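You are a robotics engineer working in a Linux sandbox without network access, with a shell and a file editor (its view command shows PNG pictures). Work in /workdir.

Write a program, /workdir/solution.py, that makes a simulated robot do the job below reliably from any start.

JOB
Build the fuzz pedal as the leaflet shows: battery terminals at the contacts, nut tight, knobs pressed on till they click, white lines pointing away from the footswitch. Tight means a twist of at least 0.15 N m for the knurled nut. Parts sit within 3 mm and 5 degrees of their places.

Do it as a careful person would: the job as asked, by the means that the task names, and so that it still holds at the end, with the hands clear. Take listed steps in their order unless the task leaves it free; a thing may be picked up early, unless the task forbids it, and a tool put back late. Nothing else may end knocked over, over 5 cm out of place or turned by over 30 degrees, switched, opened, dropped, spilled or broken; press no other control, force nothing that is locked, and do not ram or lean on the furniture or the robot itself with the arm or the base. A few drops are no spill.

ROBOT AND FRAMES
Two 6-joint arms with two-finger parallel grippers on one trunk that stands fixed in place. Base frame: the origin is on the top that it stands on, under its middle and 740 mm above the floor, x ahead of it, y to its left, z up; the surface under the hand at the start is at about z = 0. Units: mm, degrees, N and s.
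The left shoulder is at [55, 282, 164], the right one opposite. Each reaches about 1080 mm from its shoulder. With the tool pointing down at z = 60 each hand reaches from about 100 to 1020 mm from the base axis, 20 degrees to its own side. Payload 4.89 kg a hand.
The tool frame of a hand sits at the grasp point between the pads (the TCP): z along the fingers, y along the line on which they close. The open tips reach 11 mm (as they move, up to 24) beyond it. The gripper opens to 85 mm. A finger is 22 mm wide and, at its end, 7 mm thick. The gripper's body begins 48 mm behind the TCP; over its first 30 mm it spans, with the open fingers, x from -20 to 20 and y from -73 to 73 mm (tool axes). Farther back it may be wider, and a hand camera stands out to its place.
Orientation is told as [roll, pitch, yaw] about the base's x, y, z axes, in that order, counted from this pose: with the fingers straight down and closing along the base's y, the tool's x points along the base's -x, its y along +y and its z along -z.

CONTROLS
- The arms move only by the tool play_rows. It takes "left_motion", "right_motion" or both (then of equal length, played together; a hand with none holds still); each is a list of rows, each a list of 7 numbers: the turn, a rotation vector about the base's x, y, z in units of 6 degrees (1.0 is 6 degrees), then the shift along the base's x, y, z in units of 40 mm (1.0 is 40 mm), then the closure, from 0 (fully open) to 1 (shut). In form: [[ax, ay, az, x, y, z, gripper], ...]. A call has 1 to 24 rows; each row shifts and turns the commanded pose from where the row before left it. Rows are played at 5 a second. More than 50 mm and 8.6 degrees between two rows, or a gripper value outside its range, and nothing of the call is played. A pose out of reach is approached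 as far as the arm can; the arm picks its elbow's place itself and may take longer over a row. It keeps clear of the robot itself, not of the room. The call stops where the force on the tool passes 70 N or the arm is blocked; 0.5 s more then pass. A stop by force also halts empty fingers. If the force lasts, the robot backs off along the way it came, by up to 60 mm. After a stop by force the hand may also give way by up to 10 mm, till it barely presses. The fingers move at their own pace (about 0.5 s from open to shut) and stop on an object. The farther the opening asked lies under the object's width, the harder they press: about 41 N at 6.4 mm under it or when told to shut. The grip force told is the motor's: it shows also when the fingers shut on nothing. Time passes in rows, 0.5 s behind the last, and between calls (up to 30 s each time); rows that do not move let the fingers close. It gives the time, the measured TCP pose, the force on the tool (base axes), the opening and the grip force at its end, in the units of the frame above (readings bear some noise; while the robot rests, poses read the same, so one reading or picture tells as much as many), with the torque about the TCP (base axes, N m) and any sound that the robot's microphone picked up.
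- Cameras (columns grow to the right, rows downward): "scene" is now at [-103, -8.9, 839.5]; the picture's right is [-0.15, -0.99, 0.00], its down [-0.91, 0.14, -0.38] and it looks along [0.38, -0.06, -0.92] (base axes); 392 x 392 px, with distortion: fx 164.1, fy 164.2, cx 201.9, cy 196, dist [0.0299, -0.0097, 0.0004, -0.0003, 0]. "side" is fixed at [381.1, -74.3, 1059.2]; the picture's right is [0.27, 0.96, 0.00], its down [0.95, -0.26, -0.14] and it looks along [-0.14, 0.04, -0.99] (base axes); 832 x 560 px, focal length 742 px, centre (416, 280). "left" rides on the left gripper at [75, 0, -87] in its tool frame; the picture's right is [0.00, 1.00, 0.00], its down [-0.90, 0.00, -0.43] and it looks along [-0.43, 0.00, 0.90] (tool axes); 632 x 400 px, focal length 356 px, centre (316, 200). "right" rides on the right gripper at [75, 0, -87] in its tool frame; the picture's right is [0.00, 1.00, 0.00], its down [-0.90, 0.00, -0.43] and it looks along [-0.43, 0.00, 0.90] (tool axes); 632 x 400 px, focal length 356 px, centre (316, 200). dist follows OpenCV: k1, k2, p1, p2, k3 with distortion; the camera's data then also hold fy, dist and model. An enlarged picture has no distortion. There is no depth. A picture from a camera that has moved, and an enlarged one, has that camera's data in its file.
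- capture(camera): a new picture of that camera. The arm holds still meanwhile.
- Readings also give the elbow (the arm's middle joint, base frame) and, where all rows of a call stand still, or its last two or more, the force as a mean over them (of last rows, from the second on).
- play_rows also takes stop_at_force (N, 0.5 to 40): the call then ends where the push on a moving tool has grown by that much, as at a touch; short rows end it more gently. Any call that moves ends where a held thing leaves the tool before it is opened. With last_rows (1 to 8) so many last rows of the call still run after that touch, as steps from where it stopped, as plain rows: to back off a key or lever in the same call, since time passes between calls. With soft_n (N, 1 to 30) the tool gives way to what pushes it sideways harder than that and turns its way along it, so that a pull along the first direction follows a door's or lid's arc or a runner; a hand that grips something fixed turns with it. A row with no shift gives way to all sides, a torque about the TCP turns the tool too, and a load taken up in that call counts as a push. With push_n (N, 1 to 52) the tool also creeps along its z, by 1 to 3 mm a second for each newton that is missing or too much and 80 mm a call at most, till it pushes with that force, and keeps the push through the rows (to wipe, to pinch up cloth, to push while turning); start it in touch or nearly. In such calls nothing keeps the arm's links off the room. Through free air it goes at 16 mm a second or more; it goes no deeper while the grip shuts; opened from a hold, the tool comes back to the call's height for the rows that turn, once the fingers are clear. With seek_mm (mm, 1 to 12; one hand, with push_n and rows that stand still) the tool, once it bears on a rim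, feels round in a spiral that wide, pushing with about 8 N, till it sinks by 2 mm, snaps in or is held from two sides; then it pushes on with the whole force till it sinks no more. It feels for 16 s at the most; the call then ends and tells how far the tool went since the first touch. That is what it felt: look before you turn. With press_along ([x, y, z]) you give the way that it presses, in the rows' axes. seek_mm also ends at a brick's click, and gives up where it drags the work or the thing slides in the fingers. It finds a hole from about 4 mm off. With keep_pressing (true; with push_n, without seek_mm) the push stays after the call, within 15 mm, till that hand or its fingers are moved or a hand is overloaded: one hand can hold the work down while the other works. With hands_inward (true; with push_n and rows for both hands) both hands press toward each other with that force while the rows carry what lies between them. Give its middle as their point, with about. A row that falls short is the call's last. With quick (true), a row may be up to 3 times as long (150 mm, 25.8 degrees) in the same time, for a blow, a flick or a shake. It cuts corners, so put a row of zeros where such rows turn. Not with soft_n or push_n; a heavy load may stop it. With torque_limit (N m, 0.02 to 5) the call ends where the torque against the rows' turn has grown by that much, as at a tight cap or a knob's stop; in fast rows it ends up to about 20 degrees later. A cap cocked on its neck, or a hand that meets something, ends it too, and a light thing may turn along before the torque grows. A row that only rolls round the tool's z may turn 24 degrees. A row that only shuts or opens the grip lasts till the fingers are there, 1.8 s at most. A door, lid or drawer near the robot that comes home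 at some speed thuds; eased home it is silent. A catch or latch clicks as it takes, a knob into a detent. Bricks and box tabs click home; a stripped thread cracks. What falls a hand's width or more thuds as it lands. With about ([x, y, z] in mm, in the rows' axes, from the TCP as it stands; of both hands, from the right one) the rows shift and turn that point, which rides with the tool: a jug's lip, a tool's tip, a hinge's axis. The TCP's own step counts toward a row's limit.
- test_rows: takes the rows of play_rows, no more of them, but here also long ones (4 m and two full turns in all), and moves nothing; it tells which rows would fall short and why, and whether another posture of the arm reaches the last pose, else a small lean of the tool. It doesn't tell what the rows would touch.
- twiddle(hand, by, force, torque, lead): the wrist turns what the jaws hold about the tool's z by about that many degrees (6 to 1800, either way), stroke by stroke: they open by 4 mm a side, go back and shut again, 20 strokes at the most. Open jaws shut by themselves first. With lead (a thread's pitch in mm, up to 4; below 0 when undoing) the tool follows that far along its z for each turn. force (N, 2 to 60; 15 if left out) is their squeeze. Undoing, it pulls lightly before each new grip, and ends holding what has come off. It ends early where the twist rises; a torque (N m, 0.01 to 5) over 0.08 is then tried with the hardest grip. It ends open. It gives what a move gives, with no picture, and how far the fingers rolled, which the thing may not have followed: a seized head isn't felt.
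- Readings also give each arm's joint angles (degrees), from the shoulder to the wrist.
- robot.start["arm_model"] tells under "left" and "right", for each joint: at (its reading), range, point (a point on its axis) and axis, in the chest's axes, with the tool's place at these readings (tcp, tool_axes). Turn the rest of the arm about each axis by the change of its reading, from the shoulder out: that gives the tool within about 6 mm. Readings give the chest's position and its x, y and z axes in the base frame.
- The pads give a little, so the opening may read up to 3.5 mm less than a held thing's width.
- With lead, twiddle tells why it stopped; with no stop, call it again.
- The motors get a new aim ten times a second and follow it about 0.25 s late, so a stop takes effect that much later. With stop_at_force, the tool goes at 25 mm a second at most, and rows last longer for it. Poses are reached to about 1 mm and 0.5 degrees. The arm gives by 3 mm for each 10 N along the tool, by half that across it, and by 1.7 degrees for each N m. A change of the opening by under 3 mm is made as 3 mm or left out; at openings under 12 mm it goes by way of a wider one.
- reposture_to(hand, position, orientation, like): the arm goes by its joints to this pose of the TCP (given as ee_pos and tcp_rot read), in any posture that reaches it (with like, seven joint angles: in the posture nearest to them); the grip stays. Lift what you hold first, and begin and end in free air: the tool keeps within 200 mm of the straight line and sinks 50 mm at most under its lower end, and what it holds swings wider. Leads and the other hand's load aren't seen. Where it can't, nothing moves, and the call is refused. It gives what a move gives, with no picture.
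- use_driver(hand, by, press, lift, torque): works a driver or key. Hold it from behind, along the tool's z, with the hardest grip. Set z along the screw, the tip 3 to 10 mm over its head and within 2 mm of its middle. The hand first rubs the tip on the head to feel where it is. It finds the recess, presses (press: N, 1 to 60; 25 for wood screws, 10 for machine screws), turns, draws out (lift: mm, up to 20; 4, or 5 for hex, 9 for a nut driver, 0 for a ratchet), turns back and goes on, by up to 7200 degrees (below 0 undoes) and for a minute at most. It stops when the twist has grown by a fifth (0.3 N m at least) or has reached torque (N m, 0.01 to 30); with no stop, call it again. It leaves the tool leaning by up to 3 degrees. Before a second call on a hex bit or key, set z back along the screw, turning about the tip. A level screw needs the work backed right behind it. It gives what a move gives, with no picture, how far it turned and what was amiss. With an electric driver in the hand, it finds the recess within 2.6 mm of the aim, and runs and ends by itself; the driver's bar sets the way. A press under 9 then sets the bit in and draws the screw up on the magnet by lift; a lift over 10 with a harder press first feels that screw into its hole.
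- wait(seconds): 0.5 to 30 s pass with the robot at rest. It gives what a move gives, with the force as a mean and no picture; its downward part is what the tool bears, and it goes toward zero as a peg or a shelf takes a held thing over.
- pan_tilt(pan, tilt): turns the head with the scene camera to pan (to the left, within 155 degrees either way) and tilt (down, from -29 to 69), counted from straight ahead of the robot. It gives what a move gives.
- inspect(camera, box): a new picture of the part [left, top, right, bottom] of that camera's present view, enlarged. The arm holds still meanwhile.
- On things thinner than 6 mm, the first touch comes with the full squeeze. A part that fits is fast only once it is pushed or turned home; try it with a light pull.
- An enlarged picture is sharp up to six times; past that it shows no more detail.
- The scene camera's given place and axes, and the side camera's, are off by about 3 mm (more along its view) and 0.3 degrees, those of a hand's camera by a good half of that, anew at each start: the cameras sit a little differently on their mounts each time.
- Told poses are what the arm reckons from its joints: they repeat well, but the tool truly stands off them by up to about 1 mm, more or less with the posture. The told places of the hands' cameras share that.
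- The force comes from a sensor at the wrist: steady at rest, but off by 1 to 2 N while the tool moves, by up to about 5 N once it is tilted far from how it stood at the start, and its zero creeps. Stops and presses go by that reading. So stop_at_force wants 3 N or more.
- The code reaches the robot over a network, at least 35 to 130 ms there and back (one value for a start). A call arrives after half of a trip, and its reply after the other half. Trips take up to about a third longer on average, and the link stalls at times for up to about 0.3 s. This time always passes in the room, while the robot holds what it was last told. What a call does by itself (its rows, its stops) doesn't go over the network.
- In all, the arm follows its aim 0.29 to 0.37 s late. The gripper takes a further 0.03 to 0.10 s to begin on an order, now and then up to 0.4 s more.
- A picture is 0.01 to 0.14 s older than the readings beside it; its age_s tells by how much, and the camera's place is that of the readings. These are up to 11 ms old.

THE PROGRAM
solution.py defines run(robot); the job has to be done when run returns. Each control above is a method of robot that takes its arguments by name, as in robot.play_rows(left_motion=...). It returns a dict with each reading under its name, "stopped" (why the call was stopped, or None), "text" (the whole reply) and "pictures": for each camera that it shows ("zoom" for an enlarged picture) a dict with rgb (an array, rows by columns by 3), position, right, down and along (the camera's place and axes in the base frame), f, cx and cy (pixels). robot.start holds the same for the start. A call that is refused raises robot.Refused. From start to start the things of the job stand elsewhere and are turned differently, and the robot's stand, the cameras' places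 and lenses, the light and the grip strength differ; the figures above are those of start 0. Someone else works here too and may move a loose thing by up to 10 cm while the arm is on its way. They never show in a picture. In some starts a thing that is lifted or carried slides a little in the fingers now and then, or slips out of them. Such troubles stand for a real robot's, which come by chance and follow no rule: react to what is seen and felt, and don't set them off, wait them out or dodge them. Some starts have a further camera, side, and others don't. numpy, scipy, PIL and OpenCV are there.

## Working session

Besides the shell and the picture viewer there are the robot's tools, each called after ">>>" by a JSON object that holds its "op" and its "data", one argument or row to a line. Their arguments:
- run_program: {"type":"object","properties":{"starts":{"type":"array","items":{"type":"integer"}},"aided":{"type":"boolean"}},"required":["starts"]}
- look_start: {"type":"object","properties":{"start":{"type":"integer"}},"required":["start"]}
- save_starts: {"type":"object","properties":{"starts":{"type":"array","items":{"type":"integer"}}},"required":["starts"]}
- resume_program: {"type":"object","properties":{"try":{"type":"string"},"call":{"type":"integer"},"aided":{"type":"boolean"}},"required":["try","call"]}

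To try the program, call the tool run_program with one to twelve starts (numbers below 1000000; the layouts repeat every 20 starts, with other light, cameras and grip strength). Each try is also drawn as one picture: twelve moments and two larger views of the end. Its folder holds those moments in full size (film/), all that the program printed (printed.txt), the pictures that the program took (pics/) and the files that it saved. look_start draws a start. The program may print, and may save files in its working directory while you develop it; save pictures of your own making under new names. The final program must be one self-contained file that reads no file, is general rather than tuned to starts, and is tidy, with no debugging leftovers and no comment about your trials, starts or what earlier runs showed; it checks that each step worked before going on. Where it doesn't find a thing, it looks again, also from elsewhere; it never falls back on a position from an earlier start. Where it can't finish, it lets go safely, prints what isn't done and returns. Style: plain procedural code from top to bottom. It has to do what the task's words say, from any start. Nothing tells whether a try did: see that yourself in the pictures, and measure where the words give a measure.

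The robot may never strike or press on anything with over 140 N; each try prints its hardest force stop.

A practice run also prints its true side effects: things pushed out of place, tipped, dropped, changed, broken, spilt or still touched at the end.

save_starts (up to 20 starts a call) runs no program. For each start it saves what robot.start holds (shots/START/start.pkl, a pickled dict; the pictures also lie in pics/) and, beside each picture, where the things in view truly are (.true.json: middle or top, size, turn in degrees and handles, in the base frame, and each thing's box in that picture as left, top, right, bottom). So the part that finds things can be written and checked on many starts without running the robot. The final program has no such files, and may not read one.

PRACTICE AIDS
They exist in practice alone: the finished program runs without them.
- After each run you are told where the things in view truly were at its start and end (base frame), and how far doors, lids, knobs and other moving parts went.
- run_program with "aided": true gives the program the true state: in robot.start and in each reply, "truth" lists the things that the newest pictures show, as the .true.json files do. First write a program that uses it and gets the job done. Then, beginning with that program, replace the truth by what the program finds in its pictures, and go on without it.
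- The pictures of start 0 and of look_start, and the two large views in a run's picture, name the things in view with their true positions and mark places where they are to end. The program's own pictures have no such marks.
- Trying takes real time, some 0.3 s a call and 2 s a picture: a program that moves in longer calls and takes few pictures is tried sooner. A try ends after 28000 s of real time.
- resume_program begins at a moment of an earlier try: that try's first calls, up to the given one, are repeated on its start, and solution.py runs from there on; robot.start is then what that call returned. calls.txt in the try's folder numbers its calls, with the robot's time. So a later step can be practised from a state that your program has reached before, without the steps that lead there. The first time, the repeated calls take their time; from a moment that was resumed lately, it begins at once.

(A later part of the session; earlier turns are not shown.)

View /workdir/pics/side0.png

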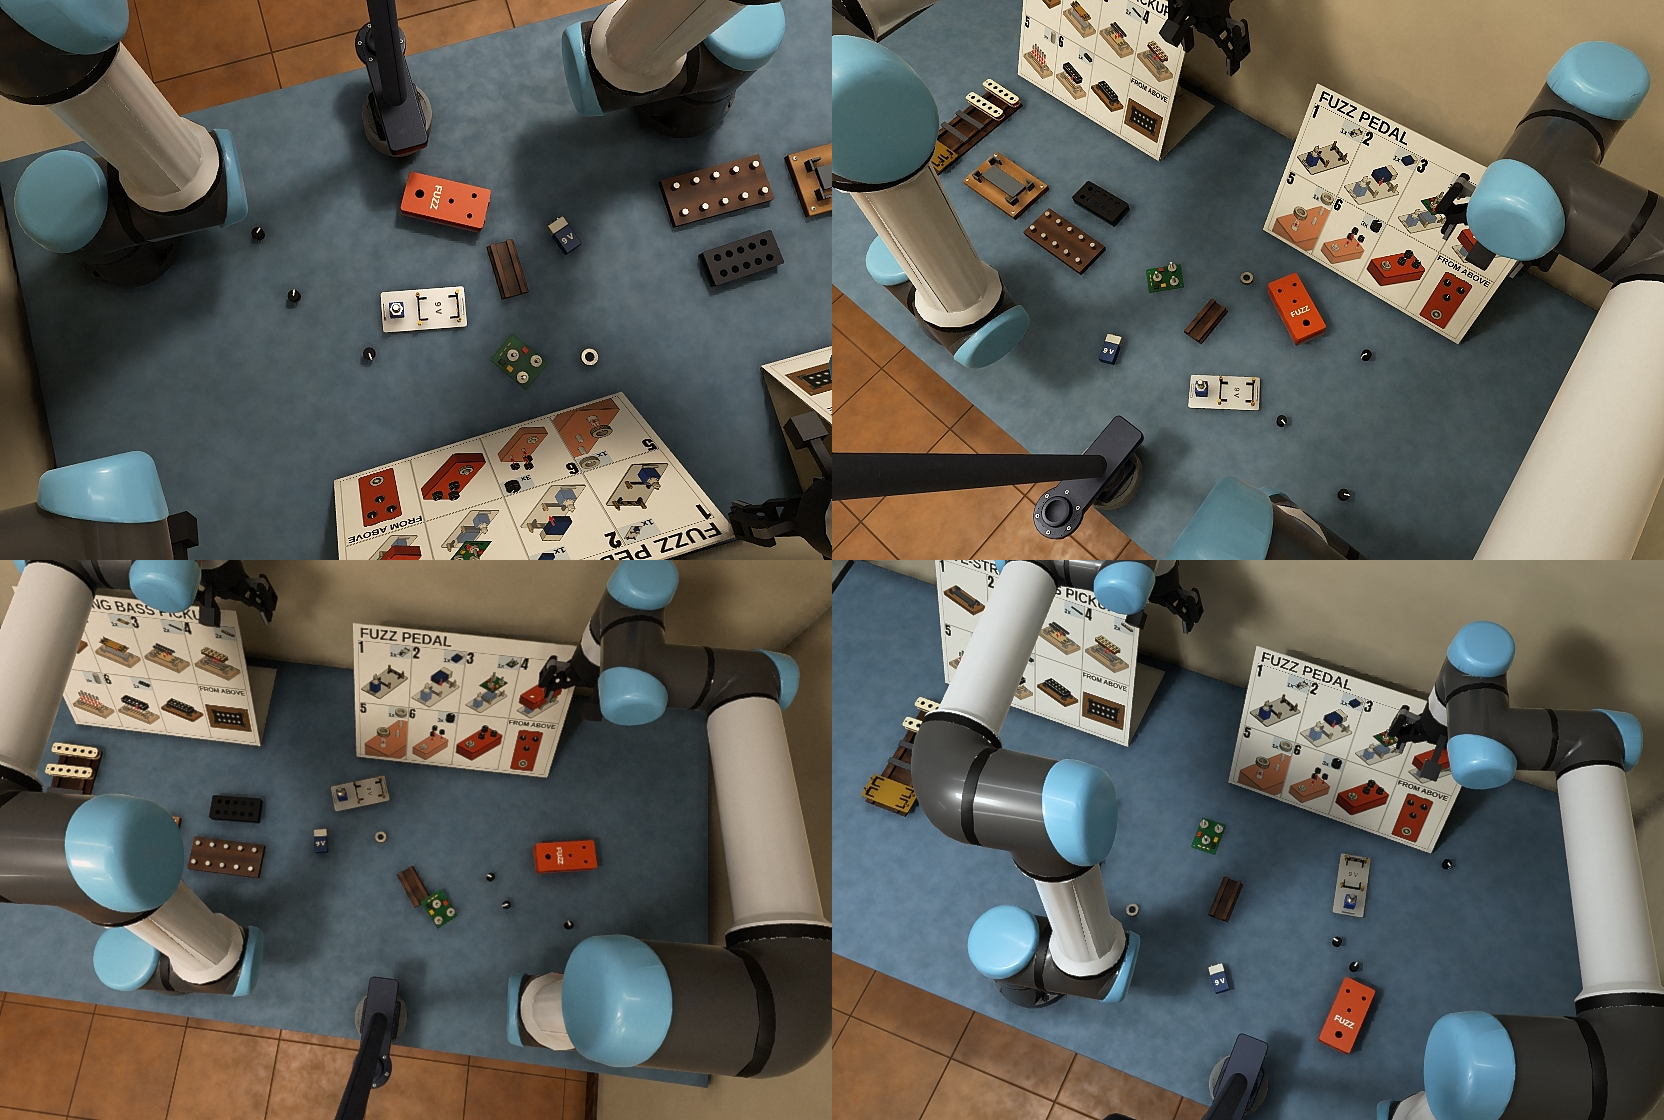

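View /workdir/pics/side4.png

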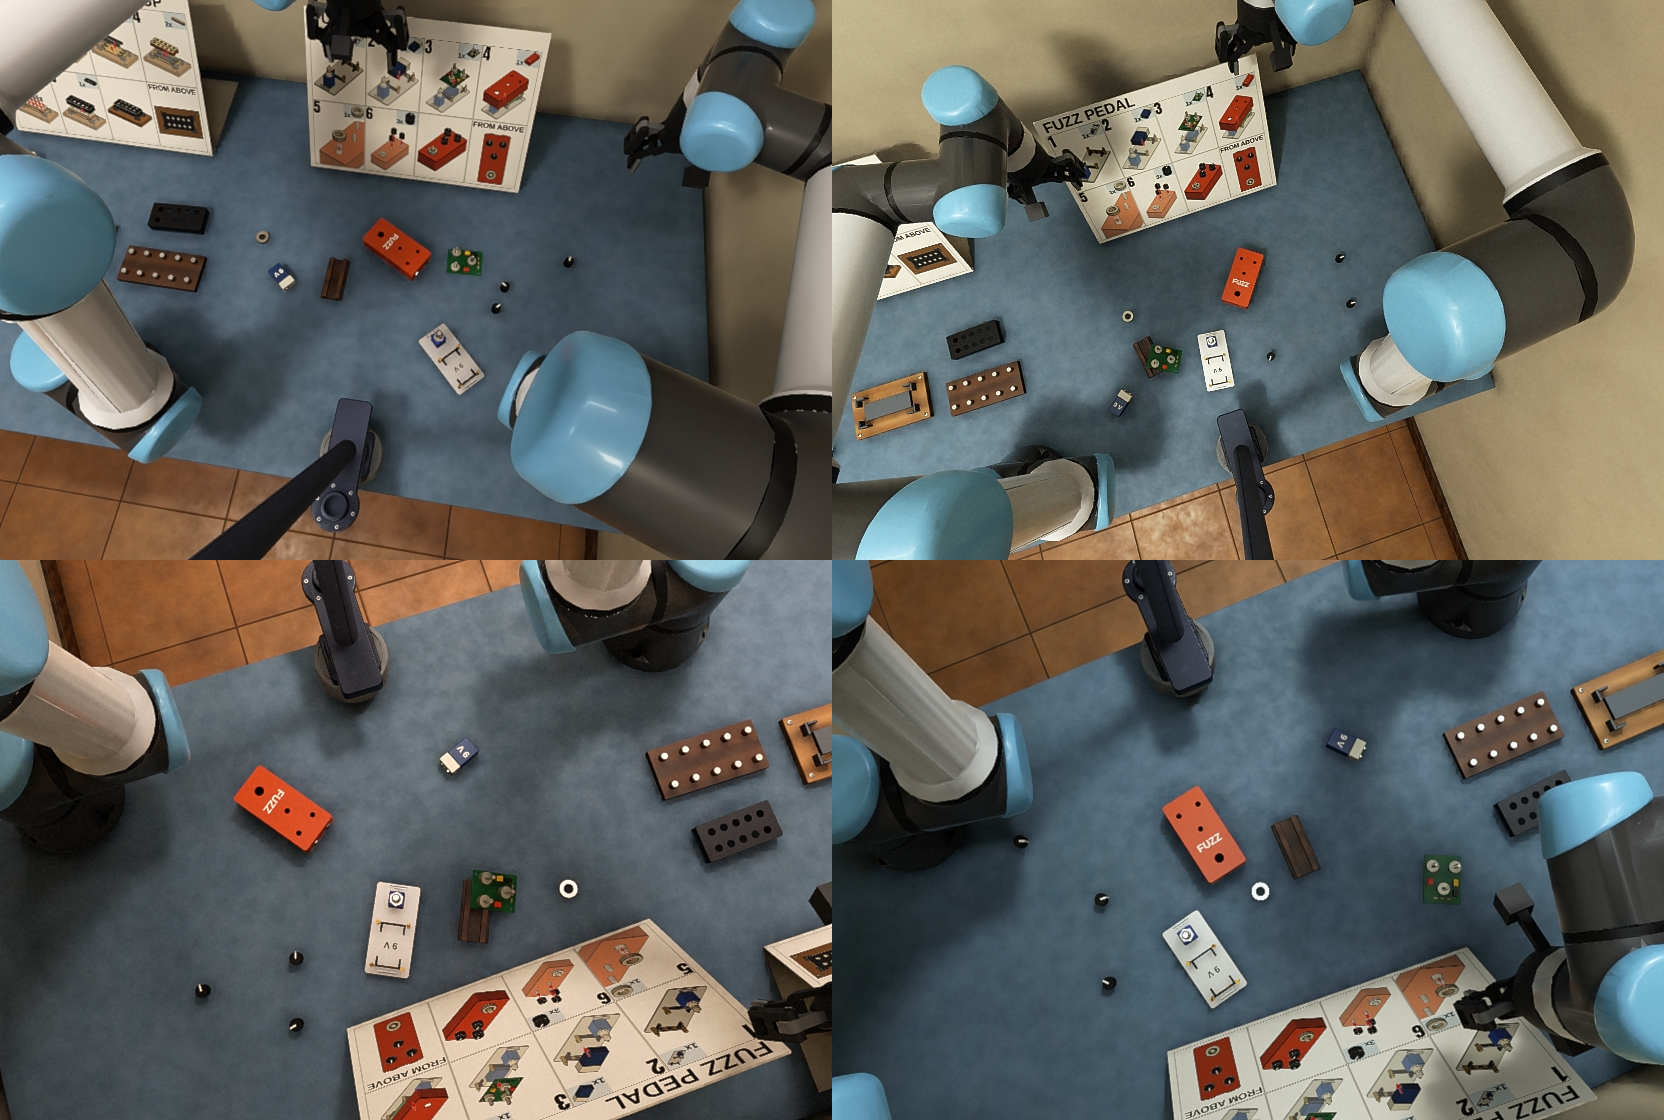

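View /workdir/pics/side8.png

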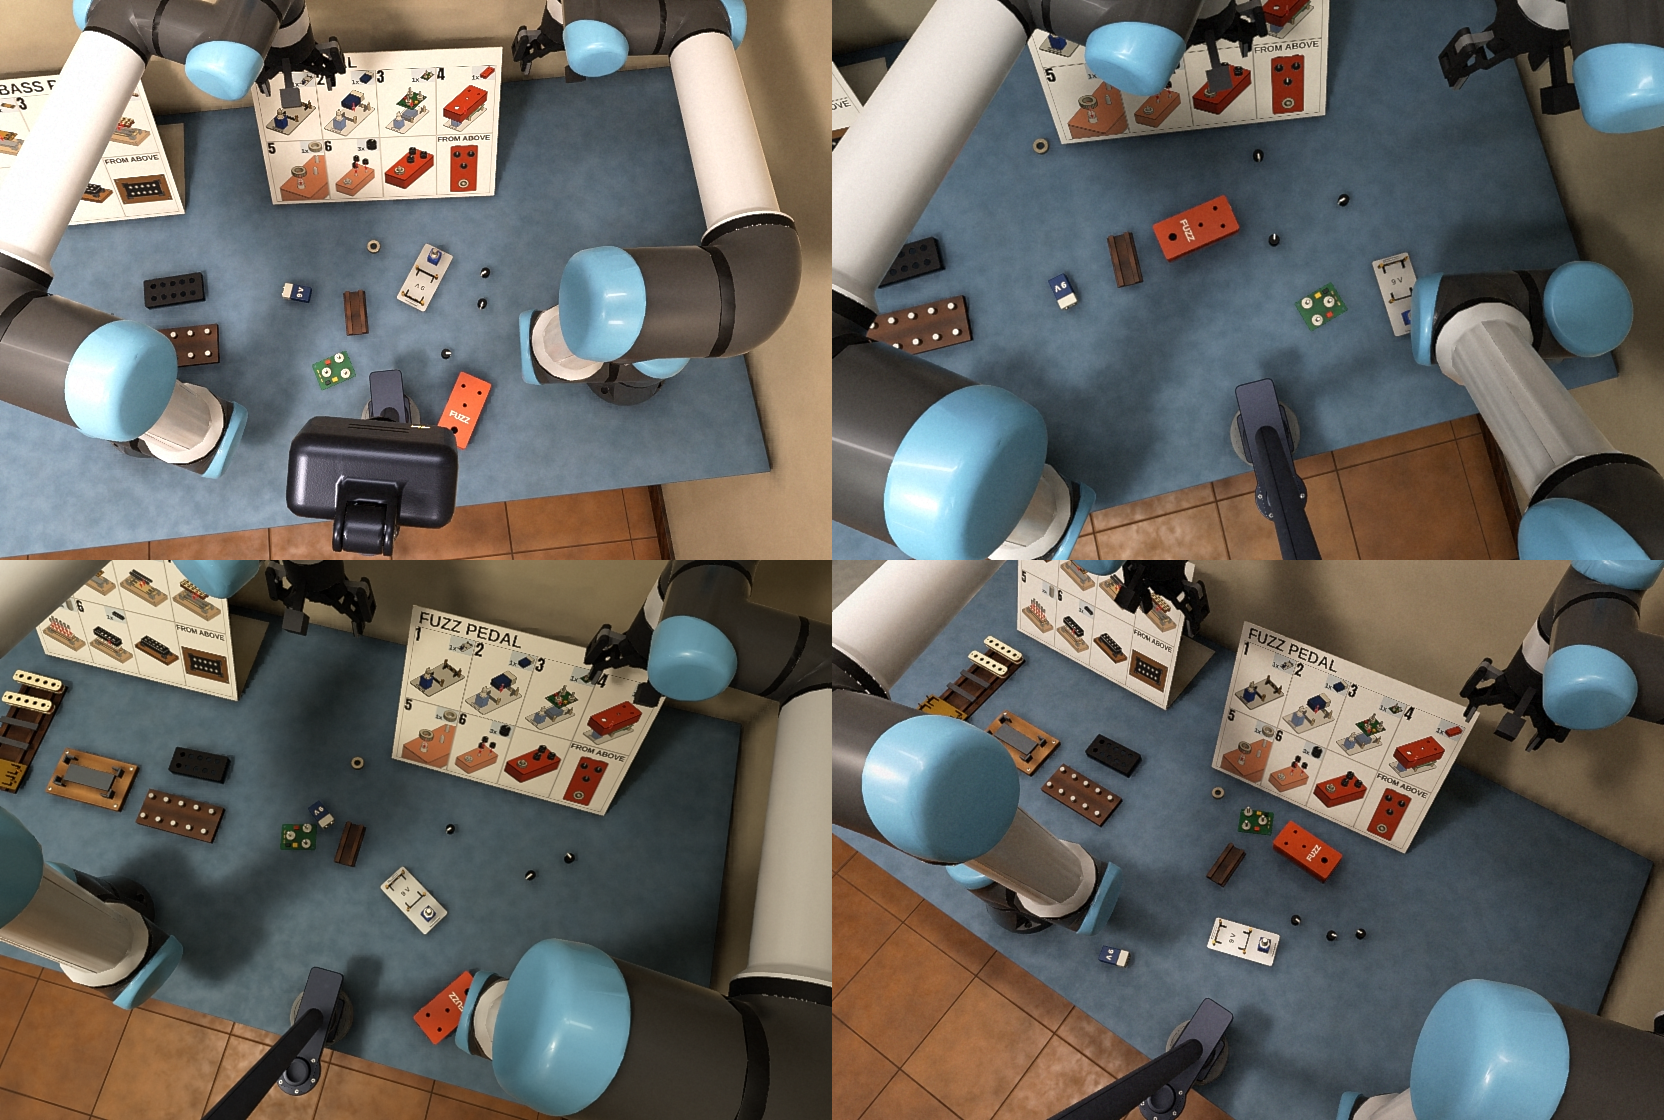

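View /workdir/pics/side12.png

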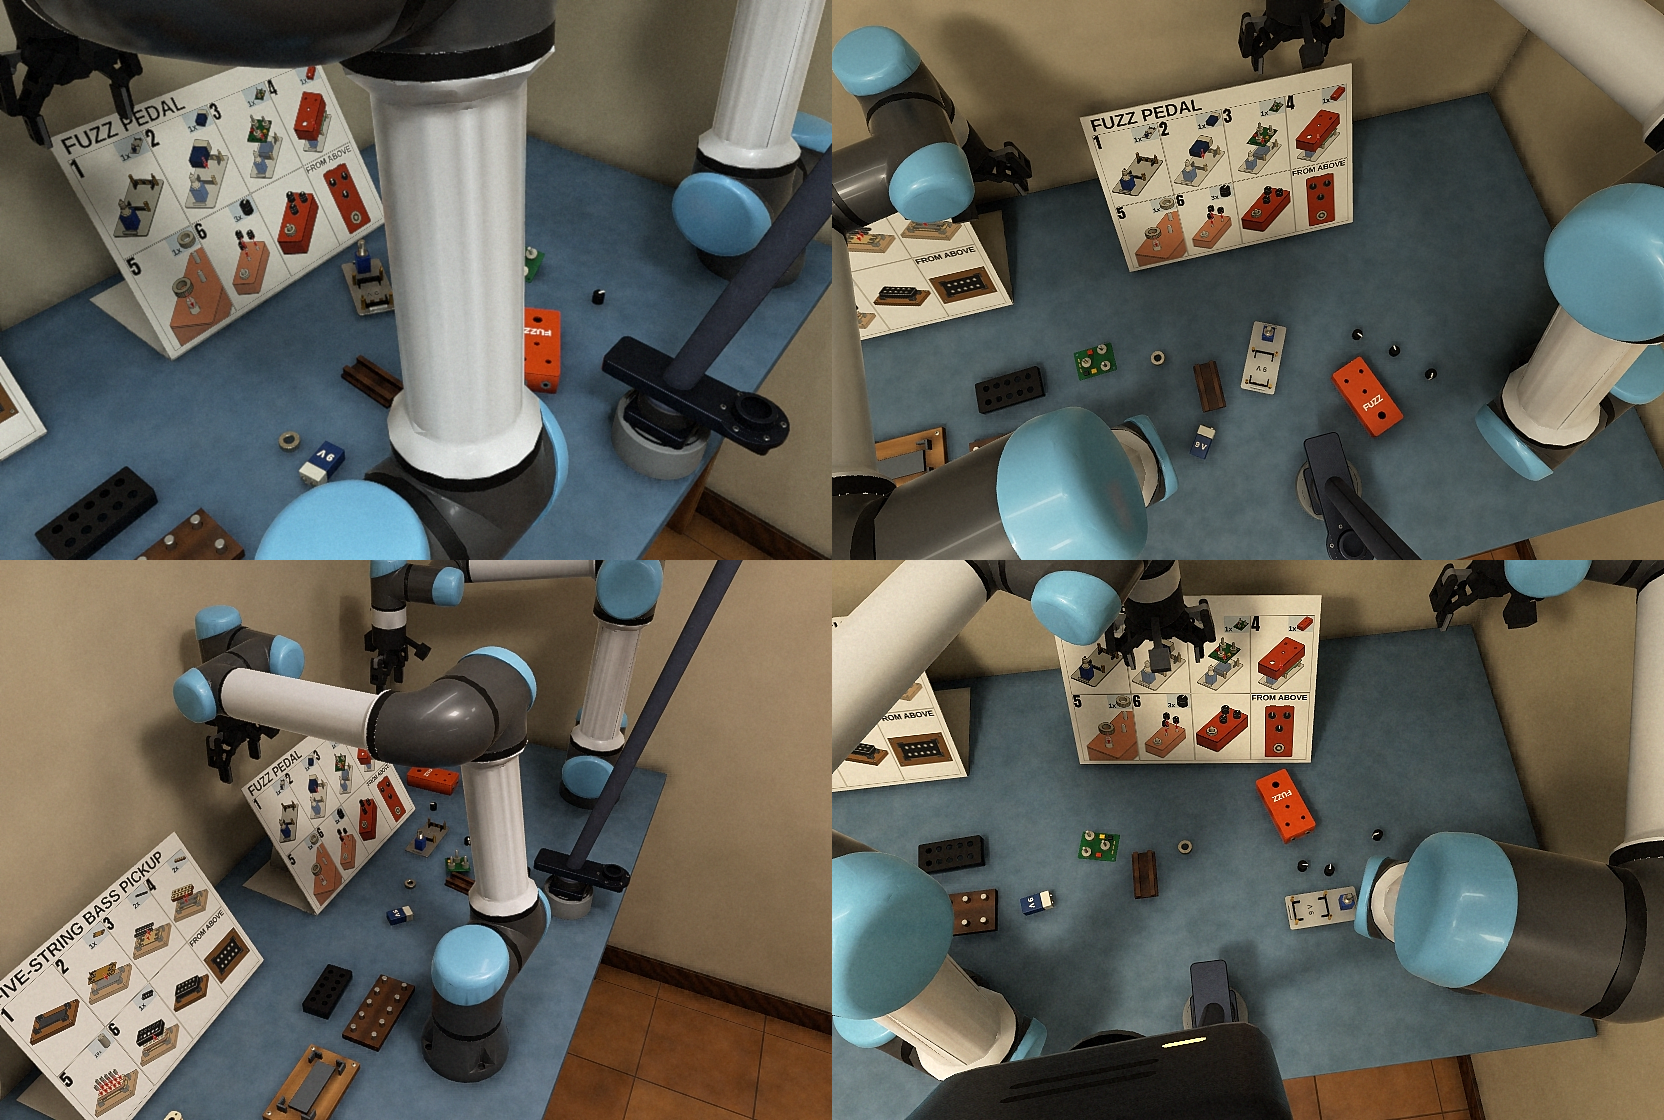

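View /workdir/pics/side16.png

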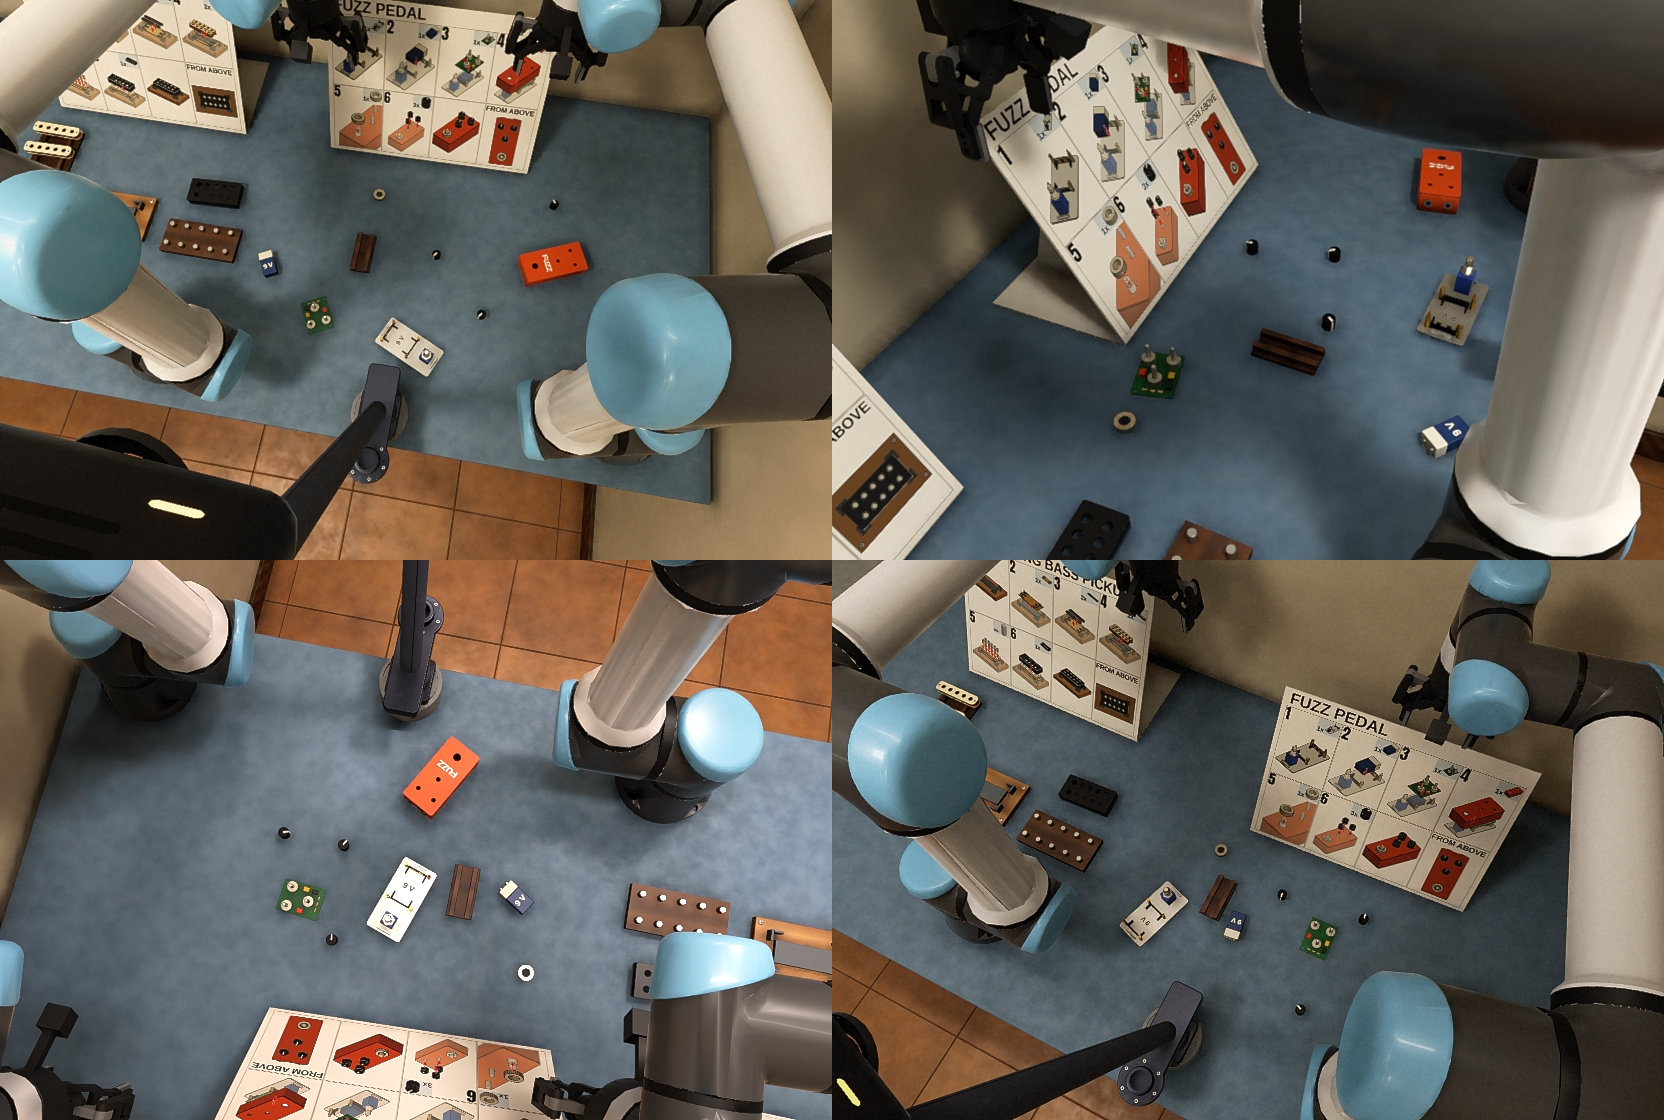

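```bash
cd /workdir; python3 -c "
from PIL import Image
import pickle
W=Image.new('RGB',(5*400,4*400))
for i in range(20):
    s=pickle.load(open(f'shots/{i}/start.pkl','rb'))
    p=s['pictures']['scene']
    print(i,{k:(v['rgb'].shape,v['f'],v.get('dist'),v.get('model')) for k,v in s['pictures'].items()})
    im=Image.fromarray(p['rgb']); im.thumbnail((400,400))
    W.paste(im,((i%5)*400,(i//5)*400))
W.save('pics/scenes.png')
"; python3 -c "
import pickle
for i in (1,2,17):
  s=pickle.load(open(f'/workdir/shots/{i}/start.pkl','rb'))
  print(s['text']); print(s['arm_model'])
"
```

```text
0 {'scene': ((392, 392, 3), 164.1, array([ 0.0299, -0.0097,  0.0004, -0.0003,  0.    ]), 'radial'), 'right': ((400, 632, 3), 355.9, None, None), 'left': ((400, 632, 3), 355.9, None, None), 'side': ((560, 832, 3), 741.8, None, None)}
1 {'scene': ((392, 392, 3), 367.4, array([ 0.0299, -0.0097,  0.0004, -0.0003,  0.    ]), 'radial'), 'right': ((400, 632, 3), 355.9, None, None), 'left': ((400, 632, 3), 355.9, None, None), 'side': ((560, 832, 3), 595.3, None, None)}
2 {'scene': ((392, 392, 3), 534.3, array([ 0.0299, -0.0097,  0.0004, -0.0003,  0.    ]), 'radial'), 'right': ((400, 632, 3), 355.9, None, None), 'left': ((400, 632, 3), 355.9, None, None), 'side': ((560, 832, 3), 538.9, None, None)}
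3 {'scene': ((392, 392, 3), 301.7, array([ 0.0299, -0.0097,  0.0004, -0.0003,  0.    ]), 'radial'), 'right': ((400, 632, 3), 355.9, None, None), 'left': ((400, 632, 3), 355.9, None, None), 'side': ((560, 832, 3), 769.3, None, None)}
4 {'scene': ((392, 392, 3), 517.7, array([ 0.0299, -0.0097,  0.0004, -0.0003,  0.    ]), 'radial'), 'right': ((400, 632, 3), 355.9, None, None), 'left': ((400, 632, 3), 355.9, None, None), 'side': ((560, 832, 3), 564.8, None, None)}
5 {'scene': ((392, 392, 3), 432.3, array([ 0.0299, -0.0097,  0.0004, -0.0003,  0.    ]), 'radial'), 'right': ((400, 632, 3), 355.9, None, None), 'left': ((400, 632, 3), 355.9, None, None), 'side': ((560, 832, 3), 487.2, None, None)}
6 {'scene': ((392, 392, 3), 385.6, array([ 0.0299, -0.0097,  0.0004, -0.0003,  0.    ]), 'radial'), 'right': ((400, 632, 3), 355.9, None, None), 'left': ((400, 632, 3), 355.9, None, None), 'side': ((560, 832, 3), 769.3, None, None)}
7 {'scene': ((392, 392, 3), 534.3, array([ 0.0299, -0.0097,  0.0004, -0.0003,  0.    ]), 'radial'), 'right': ((400, 632, 3), 355.9, None, None), 'left': ((400, 632, 3), 355.9, None, None), 'side': ((560, 832, 3), 769.3, None, None)}
8 {'scene': ((392, 392, 3), 491.4, array([ 0.0299, -0.0097,  0.0004, -0.0003,  0.    ]), 'radial'), 'right': ((400, 632, 3), 355.9, None, None), 'left': ((400, 632, 3), 355.9, None, None), 'side': ((560, 832, 3), 769.3, None, None)}
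9 {'scene': ((392, 392, 3), 473.2, array([ 0.0299, -0.0097,  0.0004, -0.0003,  0.    ]), 'radial'), 'right': ((400, 632, 3), 355.9, None, None), 'left': ((400, 632, 3), 355.9, None, None), 'side': ((560, 832, 3), 701.4, None, None)}
10 {'scene': ((392, 392, 3), 449.8, array([ 0.0299, -0.0097,  0.0004, -0.0003,  0.    ]), 'radial'), 'right': ((400, 632, 3), 355.9, None, None), 'left': ((400, 632, 3), 355.9, None, None), 'side': ((560, 832, 3), 553.8, None, None)}
11 {'scene': ((392, 392, 3), 534.3, array([ 0.0299, -0.0097,  0.0004, -0.0003,  0.    ]), 'radial'), 'right': ((400, 632, 3), 355.9, None, None), 'left': ((400, 632, 3), 355.9, None, None), 'side': ((560, 832, 3), 568.8, None, None)}
12 {'scene': ((392, 392, 3), 534.3, array([ 0.0299, -0.0097,  0.0004, -0.0003,  0.    ]), 'radial'), 'right': ((400, 632, 3), 355.9, None, None), 'left': ((400, 632, 3), 355.9, None, None), 'side': ((560, 832, 3), 720.5, None, None)}
13 {'scene': ((392, 392, 3), 518.4, array([ 0.0299, -0.0097,  0.0004, -0.0003,  0.    ]), 'radial'), 'right': ((400, 632, 3), 355.9, None, None), 'left': ((400, 632, 3), 355.9, None, None), 'side': ((560, 832, 3), 599.0, None, None)}
14 {'scene': ((392, 392, 3), 534.3, array([ 0.0299, -0.0097,  0.0004, -0.0003,  0.    ]), 'radial'), 'right': ((400, 632, 3), 355.9, None, None), 'left': ((400, 632, 3), 355.9, None, None), 'side': ((560, 832, 3), 769.3, None, None)}
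15 {'scene': ((392, 392, 3), 534.3, array([ 0.0299, -0.0097,  0.0004, -0.0003,  0.    ]), 'radial'), 'right': ((400, 632, 3), 355.9, None, None), 'left': ((400, 632, 3), 355.9, None, None), 'side': ((560, 832, 3), 648.0, None, None)}
16 {'scene': ((392, 392, 3), 483.9, array([ 0.0299, -0.0097,  0.0004, -0.0003,  0.    ]), 'radial'), 'right': ((400, 632, 3), 355.9, None, None), 'left': ((400, 632, 3), 355.9, None, None), 'side': ((560, 832, 3), 539.5, None, None)}
17 {'scene': ((392, 392, 3), 196.8, array([ 0.0299, -0.0097,  0.0004, -0.0003,  0.    ]), 'radial'), 'right': ((400, 632, 3), 355.9, None, None), 'left': ((400, 632, 3), 355.9, None, None), 'side': ((560, 832, 3), 769.3, None, None)}
18 {'scene': ((392, 392, 3), 534.3, array([ 0.0299, -0.0097,  0.0004, -0.0003,  0.    ]), 'radial'), 'right': ((400, 632, 3), 355.9, None, None), 'left': ((400, 632, 3), 355.9, None, None), 'side': ((560, 832, 3), 676.1, None, None)}
19 {'scene': ((392, 392, 3), 303.4, array([ 0.0299, -0.0097,  0.0004, -0.0003,  0.    ]), 'radial'), 'right': ((400, 632, 3), 355.9, None, None), 'left': ((400, 632, 3), 355.9, None, None), 'side': ((560, 832, 3), 622.9, None, None)}
clock: 0.0
left_ee_pos: [594.3, 242.9, 293.9]
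left_tcp_rot: [0.0, 0.0, 0.0]
left_contact_force: [0.0, 0.0, 0.0]
left_ft_torque: [0.0, 0.0, 0.0]
left_width: 85.3
left_gripper_force: 0.0
left_joint angles: [4.5, 7.8, 0.0, 89.4, 97.2, 90.0, 4.5]
left_elbow: [116.9, 408.1, 584.8]
right_ee_pos: [483.1, -283.7, 347.5]
right_tcp_rot: [0.0, 0.0, 0.0]
right_contact_force: [0.0, 0.0, 0.0]
right_ft_torque: [0.0, 0.0, 0.0]
right_width: 85.3
right_gripper_force: 0.0
right_joint angles: [0.3, -9.2, 0.0, 98.3, 89.1, 90.0, 0.3]
right_elbow: [-7.9, -413.1, 584.0]
chest position: [0.1, 0.0, 164.2]
chest axes: [[1.0, 0.0, 0.0], [0.0, 1.0, 0.0], [0.0, 0.0, 1.0]]
{'left': {'at': [4.55, 7.8, 0.0, 89.4, 97.21, 89.97, 4.55], 'range': [[-170.0, 170.0], [-95.0, 112.0], [0.0, 0.0], [2.0, 164.0], [-66.0, 273.0], [-170.0, 170.0], [-175.0, 175.0]], 'point': [[60.0, 420.0, 0.0], [49.1, 282.4, 0.0], [49.1, 282.4, 0.0], [116.9, 408.4, 421.1], [504.6, 377.6, 372.0], [494.6, 251.0, 372.0], [594.3, 243.0, 272.0]], 'axis': [[0.0, 0.0, -1.0], [0.0793, 0.9968, 0.0], [0.0, 0.0, 0.0], [0.0793, 0.9968, 0.0], [-0.0793, -0.9968, 0.0], [0.9968, -0.0793, 0.0003], [-0.0002, 0.0005, 1.0]], 'slides': [False, False, False, False, False, False, False], 'tcp': [594.3, 242.9, 130.0], 'tool_axes': [[-1.0, 0.0, -0.0002], [0.0, 1.0, -0.0005], [0.0002, -0.0005, -1.0]]}, 'right': {'at': [0.31, -9.21, 0.0, 98.33, 89.12, 90.01, 0.28], 'range': [[-170.0, 170.0], [-95.0, 112.0], [0.0, 0.0], [2.0, 164.0], [-66.0, 273.0], [-170.0, 170.0], [-175.0, 175.0]], 'point': [[60.0, -420.0, 0.0], [59.3, -282.0, 0.0], [59.3, -282.0, 0.0], [-8.1, -413.4, 419.6], [383.9, -411.3, 425.6], [383.2, -284.3, 425.6], [483.2, -283.8, 325.6]], 'axis': [[0.0, 0.0, 1.0], [-0.0054, 1.0, 0.0], [0.0, 0.0, 0.0], [-0.0054, 1.0, 0.0], [0.0054, -1.0, 0.0], [-1.0, -0.0054, 0.0], [0.0, -0.0002, -1.0]], 'slides':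 [False, False, False, False, False, False, False], 'tcp': [483.2, -283.8, 183.5], 'tool_axes': [[-1.0, -0.0005, 0.0], [-0.0005, 1.0, -0.0002], [0.0, -0.0002, -1.0]]}}
clock: 0.0
left_ee_pos: [658.7, 327.8, 292.1]
left_tcp_rot: [-0.1, 0.2, 0.0]
left_contact_force: [0.0, 0.0, 0.0]
left_ft_torque: [0.0, 0.0, 0.0]
left_width: 85.0
left_gripper_force: 0.0
left_joint angles: [-4.1, 13.9, 0.0, 82.3, 96.0, 89.9, -4.1]
left_elbow: [161.7, 420.0, 577.0]
right_ee_pos: [580.6, -269.6, 280.2]
right_tcp_rot: [0.0, 0.0, 0.0]
right_contact_force: [0.0, 0.0, 0.0]
right_ft_torque: [0.0, 0.0, 0.0]
right_width: 85.0
right_gripper_force: 0.0
right_joint angles: [1.8, 5.2, 0.0, 94.3, 99.6, 90.0, 1.8]
right_elbow: [98.1, -412.1, 587.2]
chest position: [0.0, -0.0, 164.3]
chest axes: [[1.0, 0.0, 0.0], [0.0, 1.0, 0.0], [0.0, 0.0, 1.0]]
{'left': {'at': [-4.06, 13.87, 0.0, 82.32, 96.01, 89.92, -4.08], 'range': [[-170.0, 170.0], [-95.0, 112.0], [0.0, 0.0], [2.0, 164.0], [-66.0, 273.0], [-170.0, 170.0], [-175.0, 175.0]], 'point': [[60.0, 420.0, 0.0], [69.8, 282.3, 0.0], [69.8, 282.3, 0.0], [162.1, 420.2, 412.6], [550.8, 447.8, 370.4], [559.8, 321.2, 370.4], [659.3, 328.1, 270.1]], 'axis': [[0.0, 0.0, -1.0], [-0.0708, 0.9975, 0.0], [0.0, 0.0, 0.0], [-0.0708, 0.9975, 0.0], [0.0708, -0.9975, 0.0], [0.9975, 0.0708, -0.003], [0.0029, 0.0016, 1.0]], 'slides': [False, False, False, False, False, False, False], 'tcp': [658.9, 327.8, 128.1], 'tool_axes': [[-1.0, 0.0002, 0.0029], [0.0002, 1.0, -0.0016], [-0.0029, -0.0016, -1.0]]}, 'right': {'at': [1.81, 5.18, 0.0, 94.35, 99.55, 90.02, 1.82], 'range': [[-170.0, 170.0], [-95.0, 112.0], [0.0, 0.0], [2.0, 164.0], [-66.0, 273.0], [-170.0, 170.0], [-175.0, 175.0]], 'point': [[60.0, -420.0, 0.0], [55.6, -282.1, 0.0], [55.6, -282.1, 0.0], [98.1, -411.8, 423.3], [484.5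, -399.6, 358.4], [480.5, -272.7, 358.4], [580.5, -269.6, 258.4]], 'axis': [[0.0, 0.0, 1.0], [-0.0315, 0.9995, 0.0], [0.0, 0.0, 0.0], [-0.0315, 0.9995, 0.0], [0.0315, -0.9995, 0.0], [-0.9995, -0.0315, -0.0004], [0.0004, -0.0004, -1.0]], 'slides': [False, False, False, False, False, False, False], 'tcp': [580.6, -269.6, 116.4], 'tool_axes': [[-1.0, 0.0002, -0.0004], [0.0002, 1.0, -0.0004], [0.0004, -0.0004, -1.0]]}}
clock: 0.0
left_ee_pos: [536.3, 164.5, 317.3]
left_tcp_rot: [0.0, 0.1, -0.1]
left_contact_force: [0.0, 0.0, 0.0]
left_ft_torque: [0.0, 0.0, 0.0]
left_width: 85.1
left_gripper_force: 0.2
left_joint angles: [13.8, 4.4, 0.0, 89.8, 94.1, 90.0, 13.8]
left_elbow: [90.2, 404.9, 588.0]
right_ee_pos: [515.7, -221.4, 259.0]
right_tcp_rot: [0.0, 0.0, 0.0]
right_contact_force: [0.0, 0.0, 0.0]
right_ft_torque: [0.0, 0.0, 0.0]
right_width: 85.1
right_gripper_force: 0.1
right_joint angles: [7.9, -0.4, 0.0, 103.4, 103.0, 90.0, 7.9]
right_elbow: [56.0, -414.0, 588.9]
chest position: [-0.2, -0.1, 163.8]
chest axes: [[1.0, 0.0, 0.0], [0.0, 1.0, 0.0], [0.0, 0.0, 1.0]]
head pan, tilt: [-11.0, 68.8]
{'left': {'at': [13.85, 4.42, 0.0, 89.76, 94.12, 89.97, 13.77], 'range': [[-170.0, 170.0], [-95.0, 112.0], [0.0, 0.0], [2.0, 164.0], [-66.0, 273.0], [-170.0, 170.0], [-175.0, 175.0]], 'point': [[60.0, 420.0, 0.0], [27.0, 286.0, 0.0], [27.0, 286.0, 0.0], [90.1, 405.4, 423.8], [469.7, 311.8, 395.2], [439.3, 188.5, 395.2], [536.3, 164.5, 295.2]], 'axis': [[0.0, 0.0, -1.0], [0.2393, 0.9709, 0.0], [0.0, 0.0, 0.0], [0.2393, 0.9709, 0.0], [-0.2393, -0.9709, 0.0], [0.9709, -0.2393, -0.0009], [0.001, 0.0002, 1.0]], 'slides': [False, False, False, False, False, False, False], 'tcp': [536.2, 164.5, 153.1], 'tool_axes': [[-1.0, 0.0013, 0.001], [0.0013, 1.0, -0.0002], [-0.001, -0.0002, -1.0]]}, 'right':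 {'at': [7.91, -0.45, 0.0, 103.42, 102.96, 90.01, 7.94], 'range': [[-170.0, 170.0], [-95.0, 112.0], [0.0, 0.0], [2.0, 164.0], [-66.0, 273.0], [-170.0, 170.0], [-175.0, 175.0]], 'point': [[60.0, -420.0, 0.0], [41.0, -283.3, 0.0], [41.0, -283.3, 0.0], [55.7, -413.5, 425.0], [434.1, -360.9, 337.0], [416.6, -235.2, 337.0], [515.6, -221.4, 237.0]], 'axis': [[0.0, 0.0, 1.0], [-0.1376, 0.9905, 0.0], [0.0, 0.0, 0.0], [-0.1376, 0.9905, 0.0], [0.1376, -0.9905, 0.0], [-0.9905, -0.1376, 0.0003], [-0.0003, -0.0001, -1.0]], 'slides': [False, False, False, False, False, False, False], 'tcp': [515.6, -221.4, 95.0], 'tool_axes': [[-1.0, 0.0006, 0.0003], [0.0006, 1.0, -0.0001], [-0.0003, -0.0001, -1.0]]}}
```

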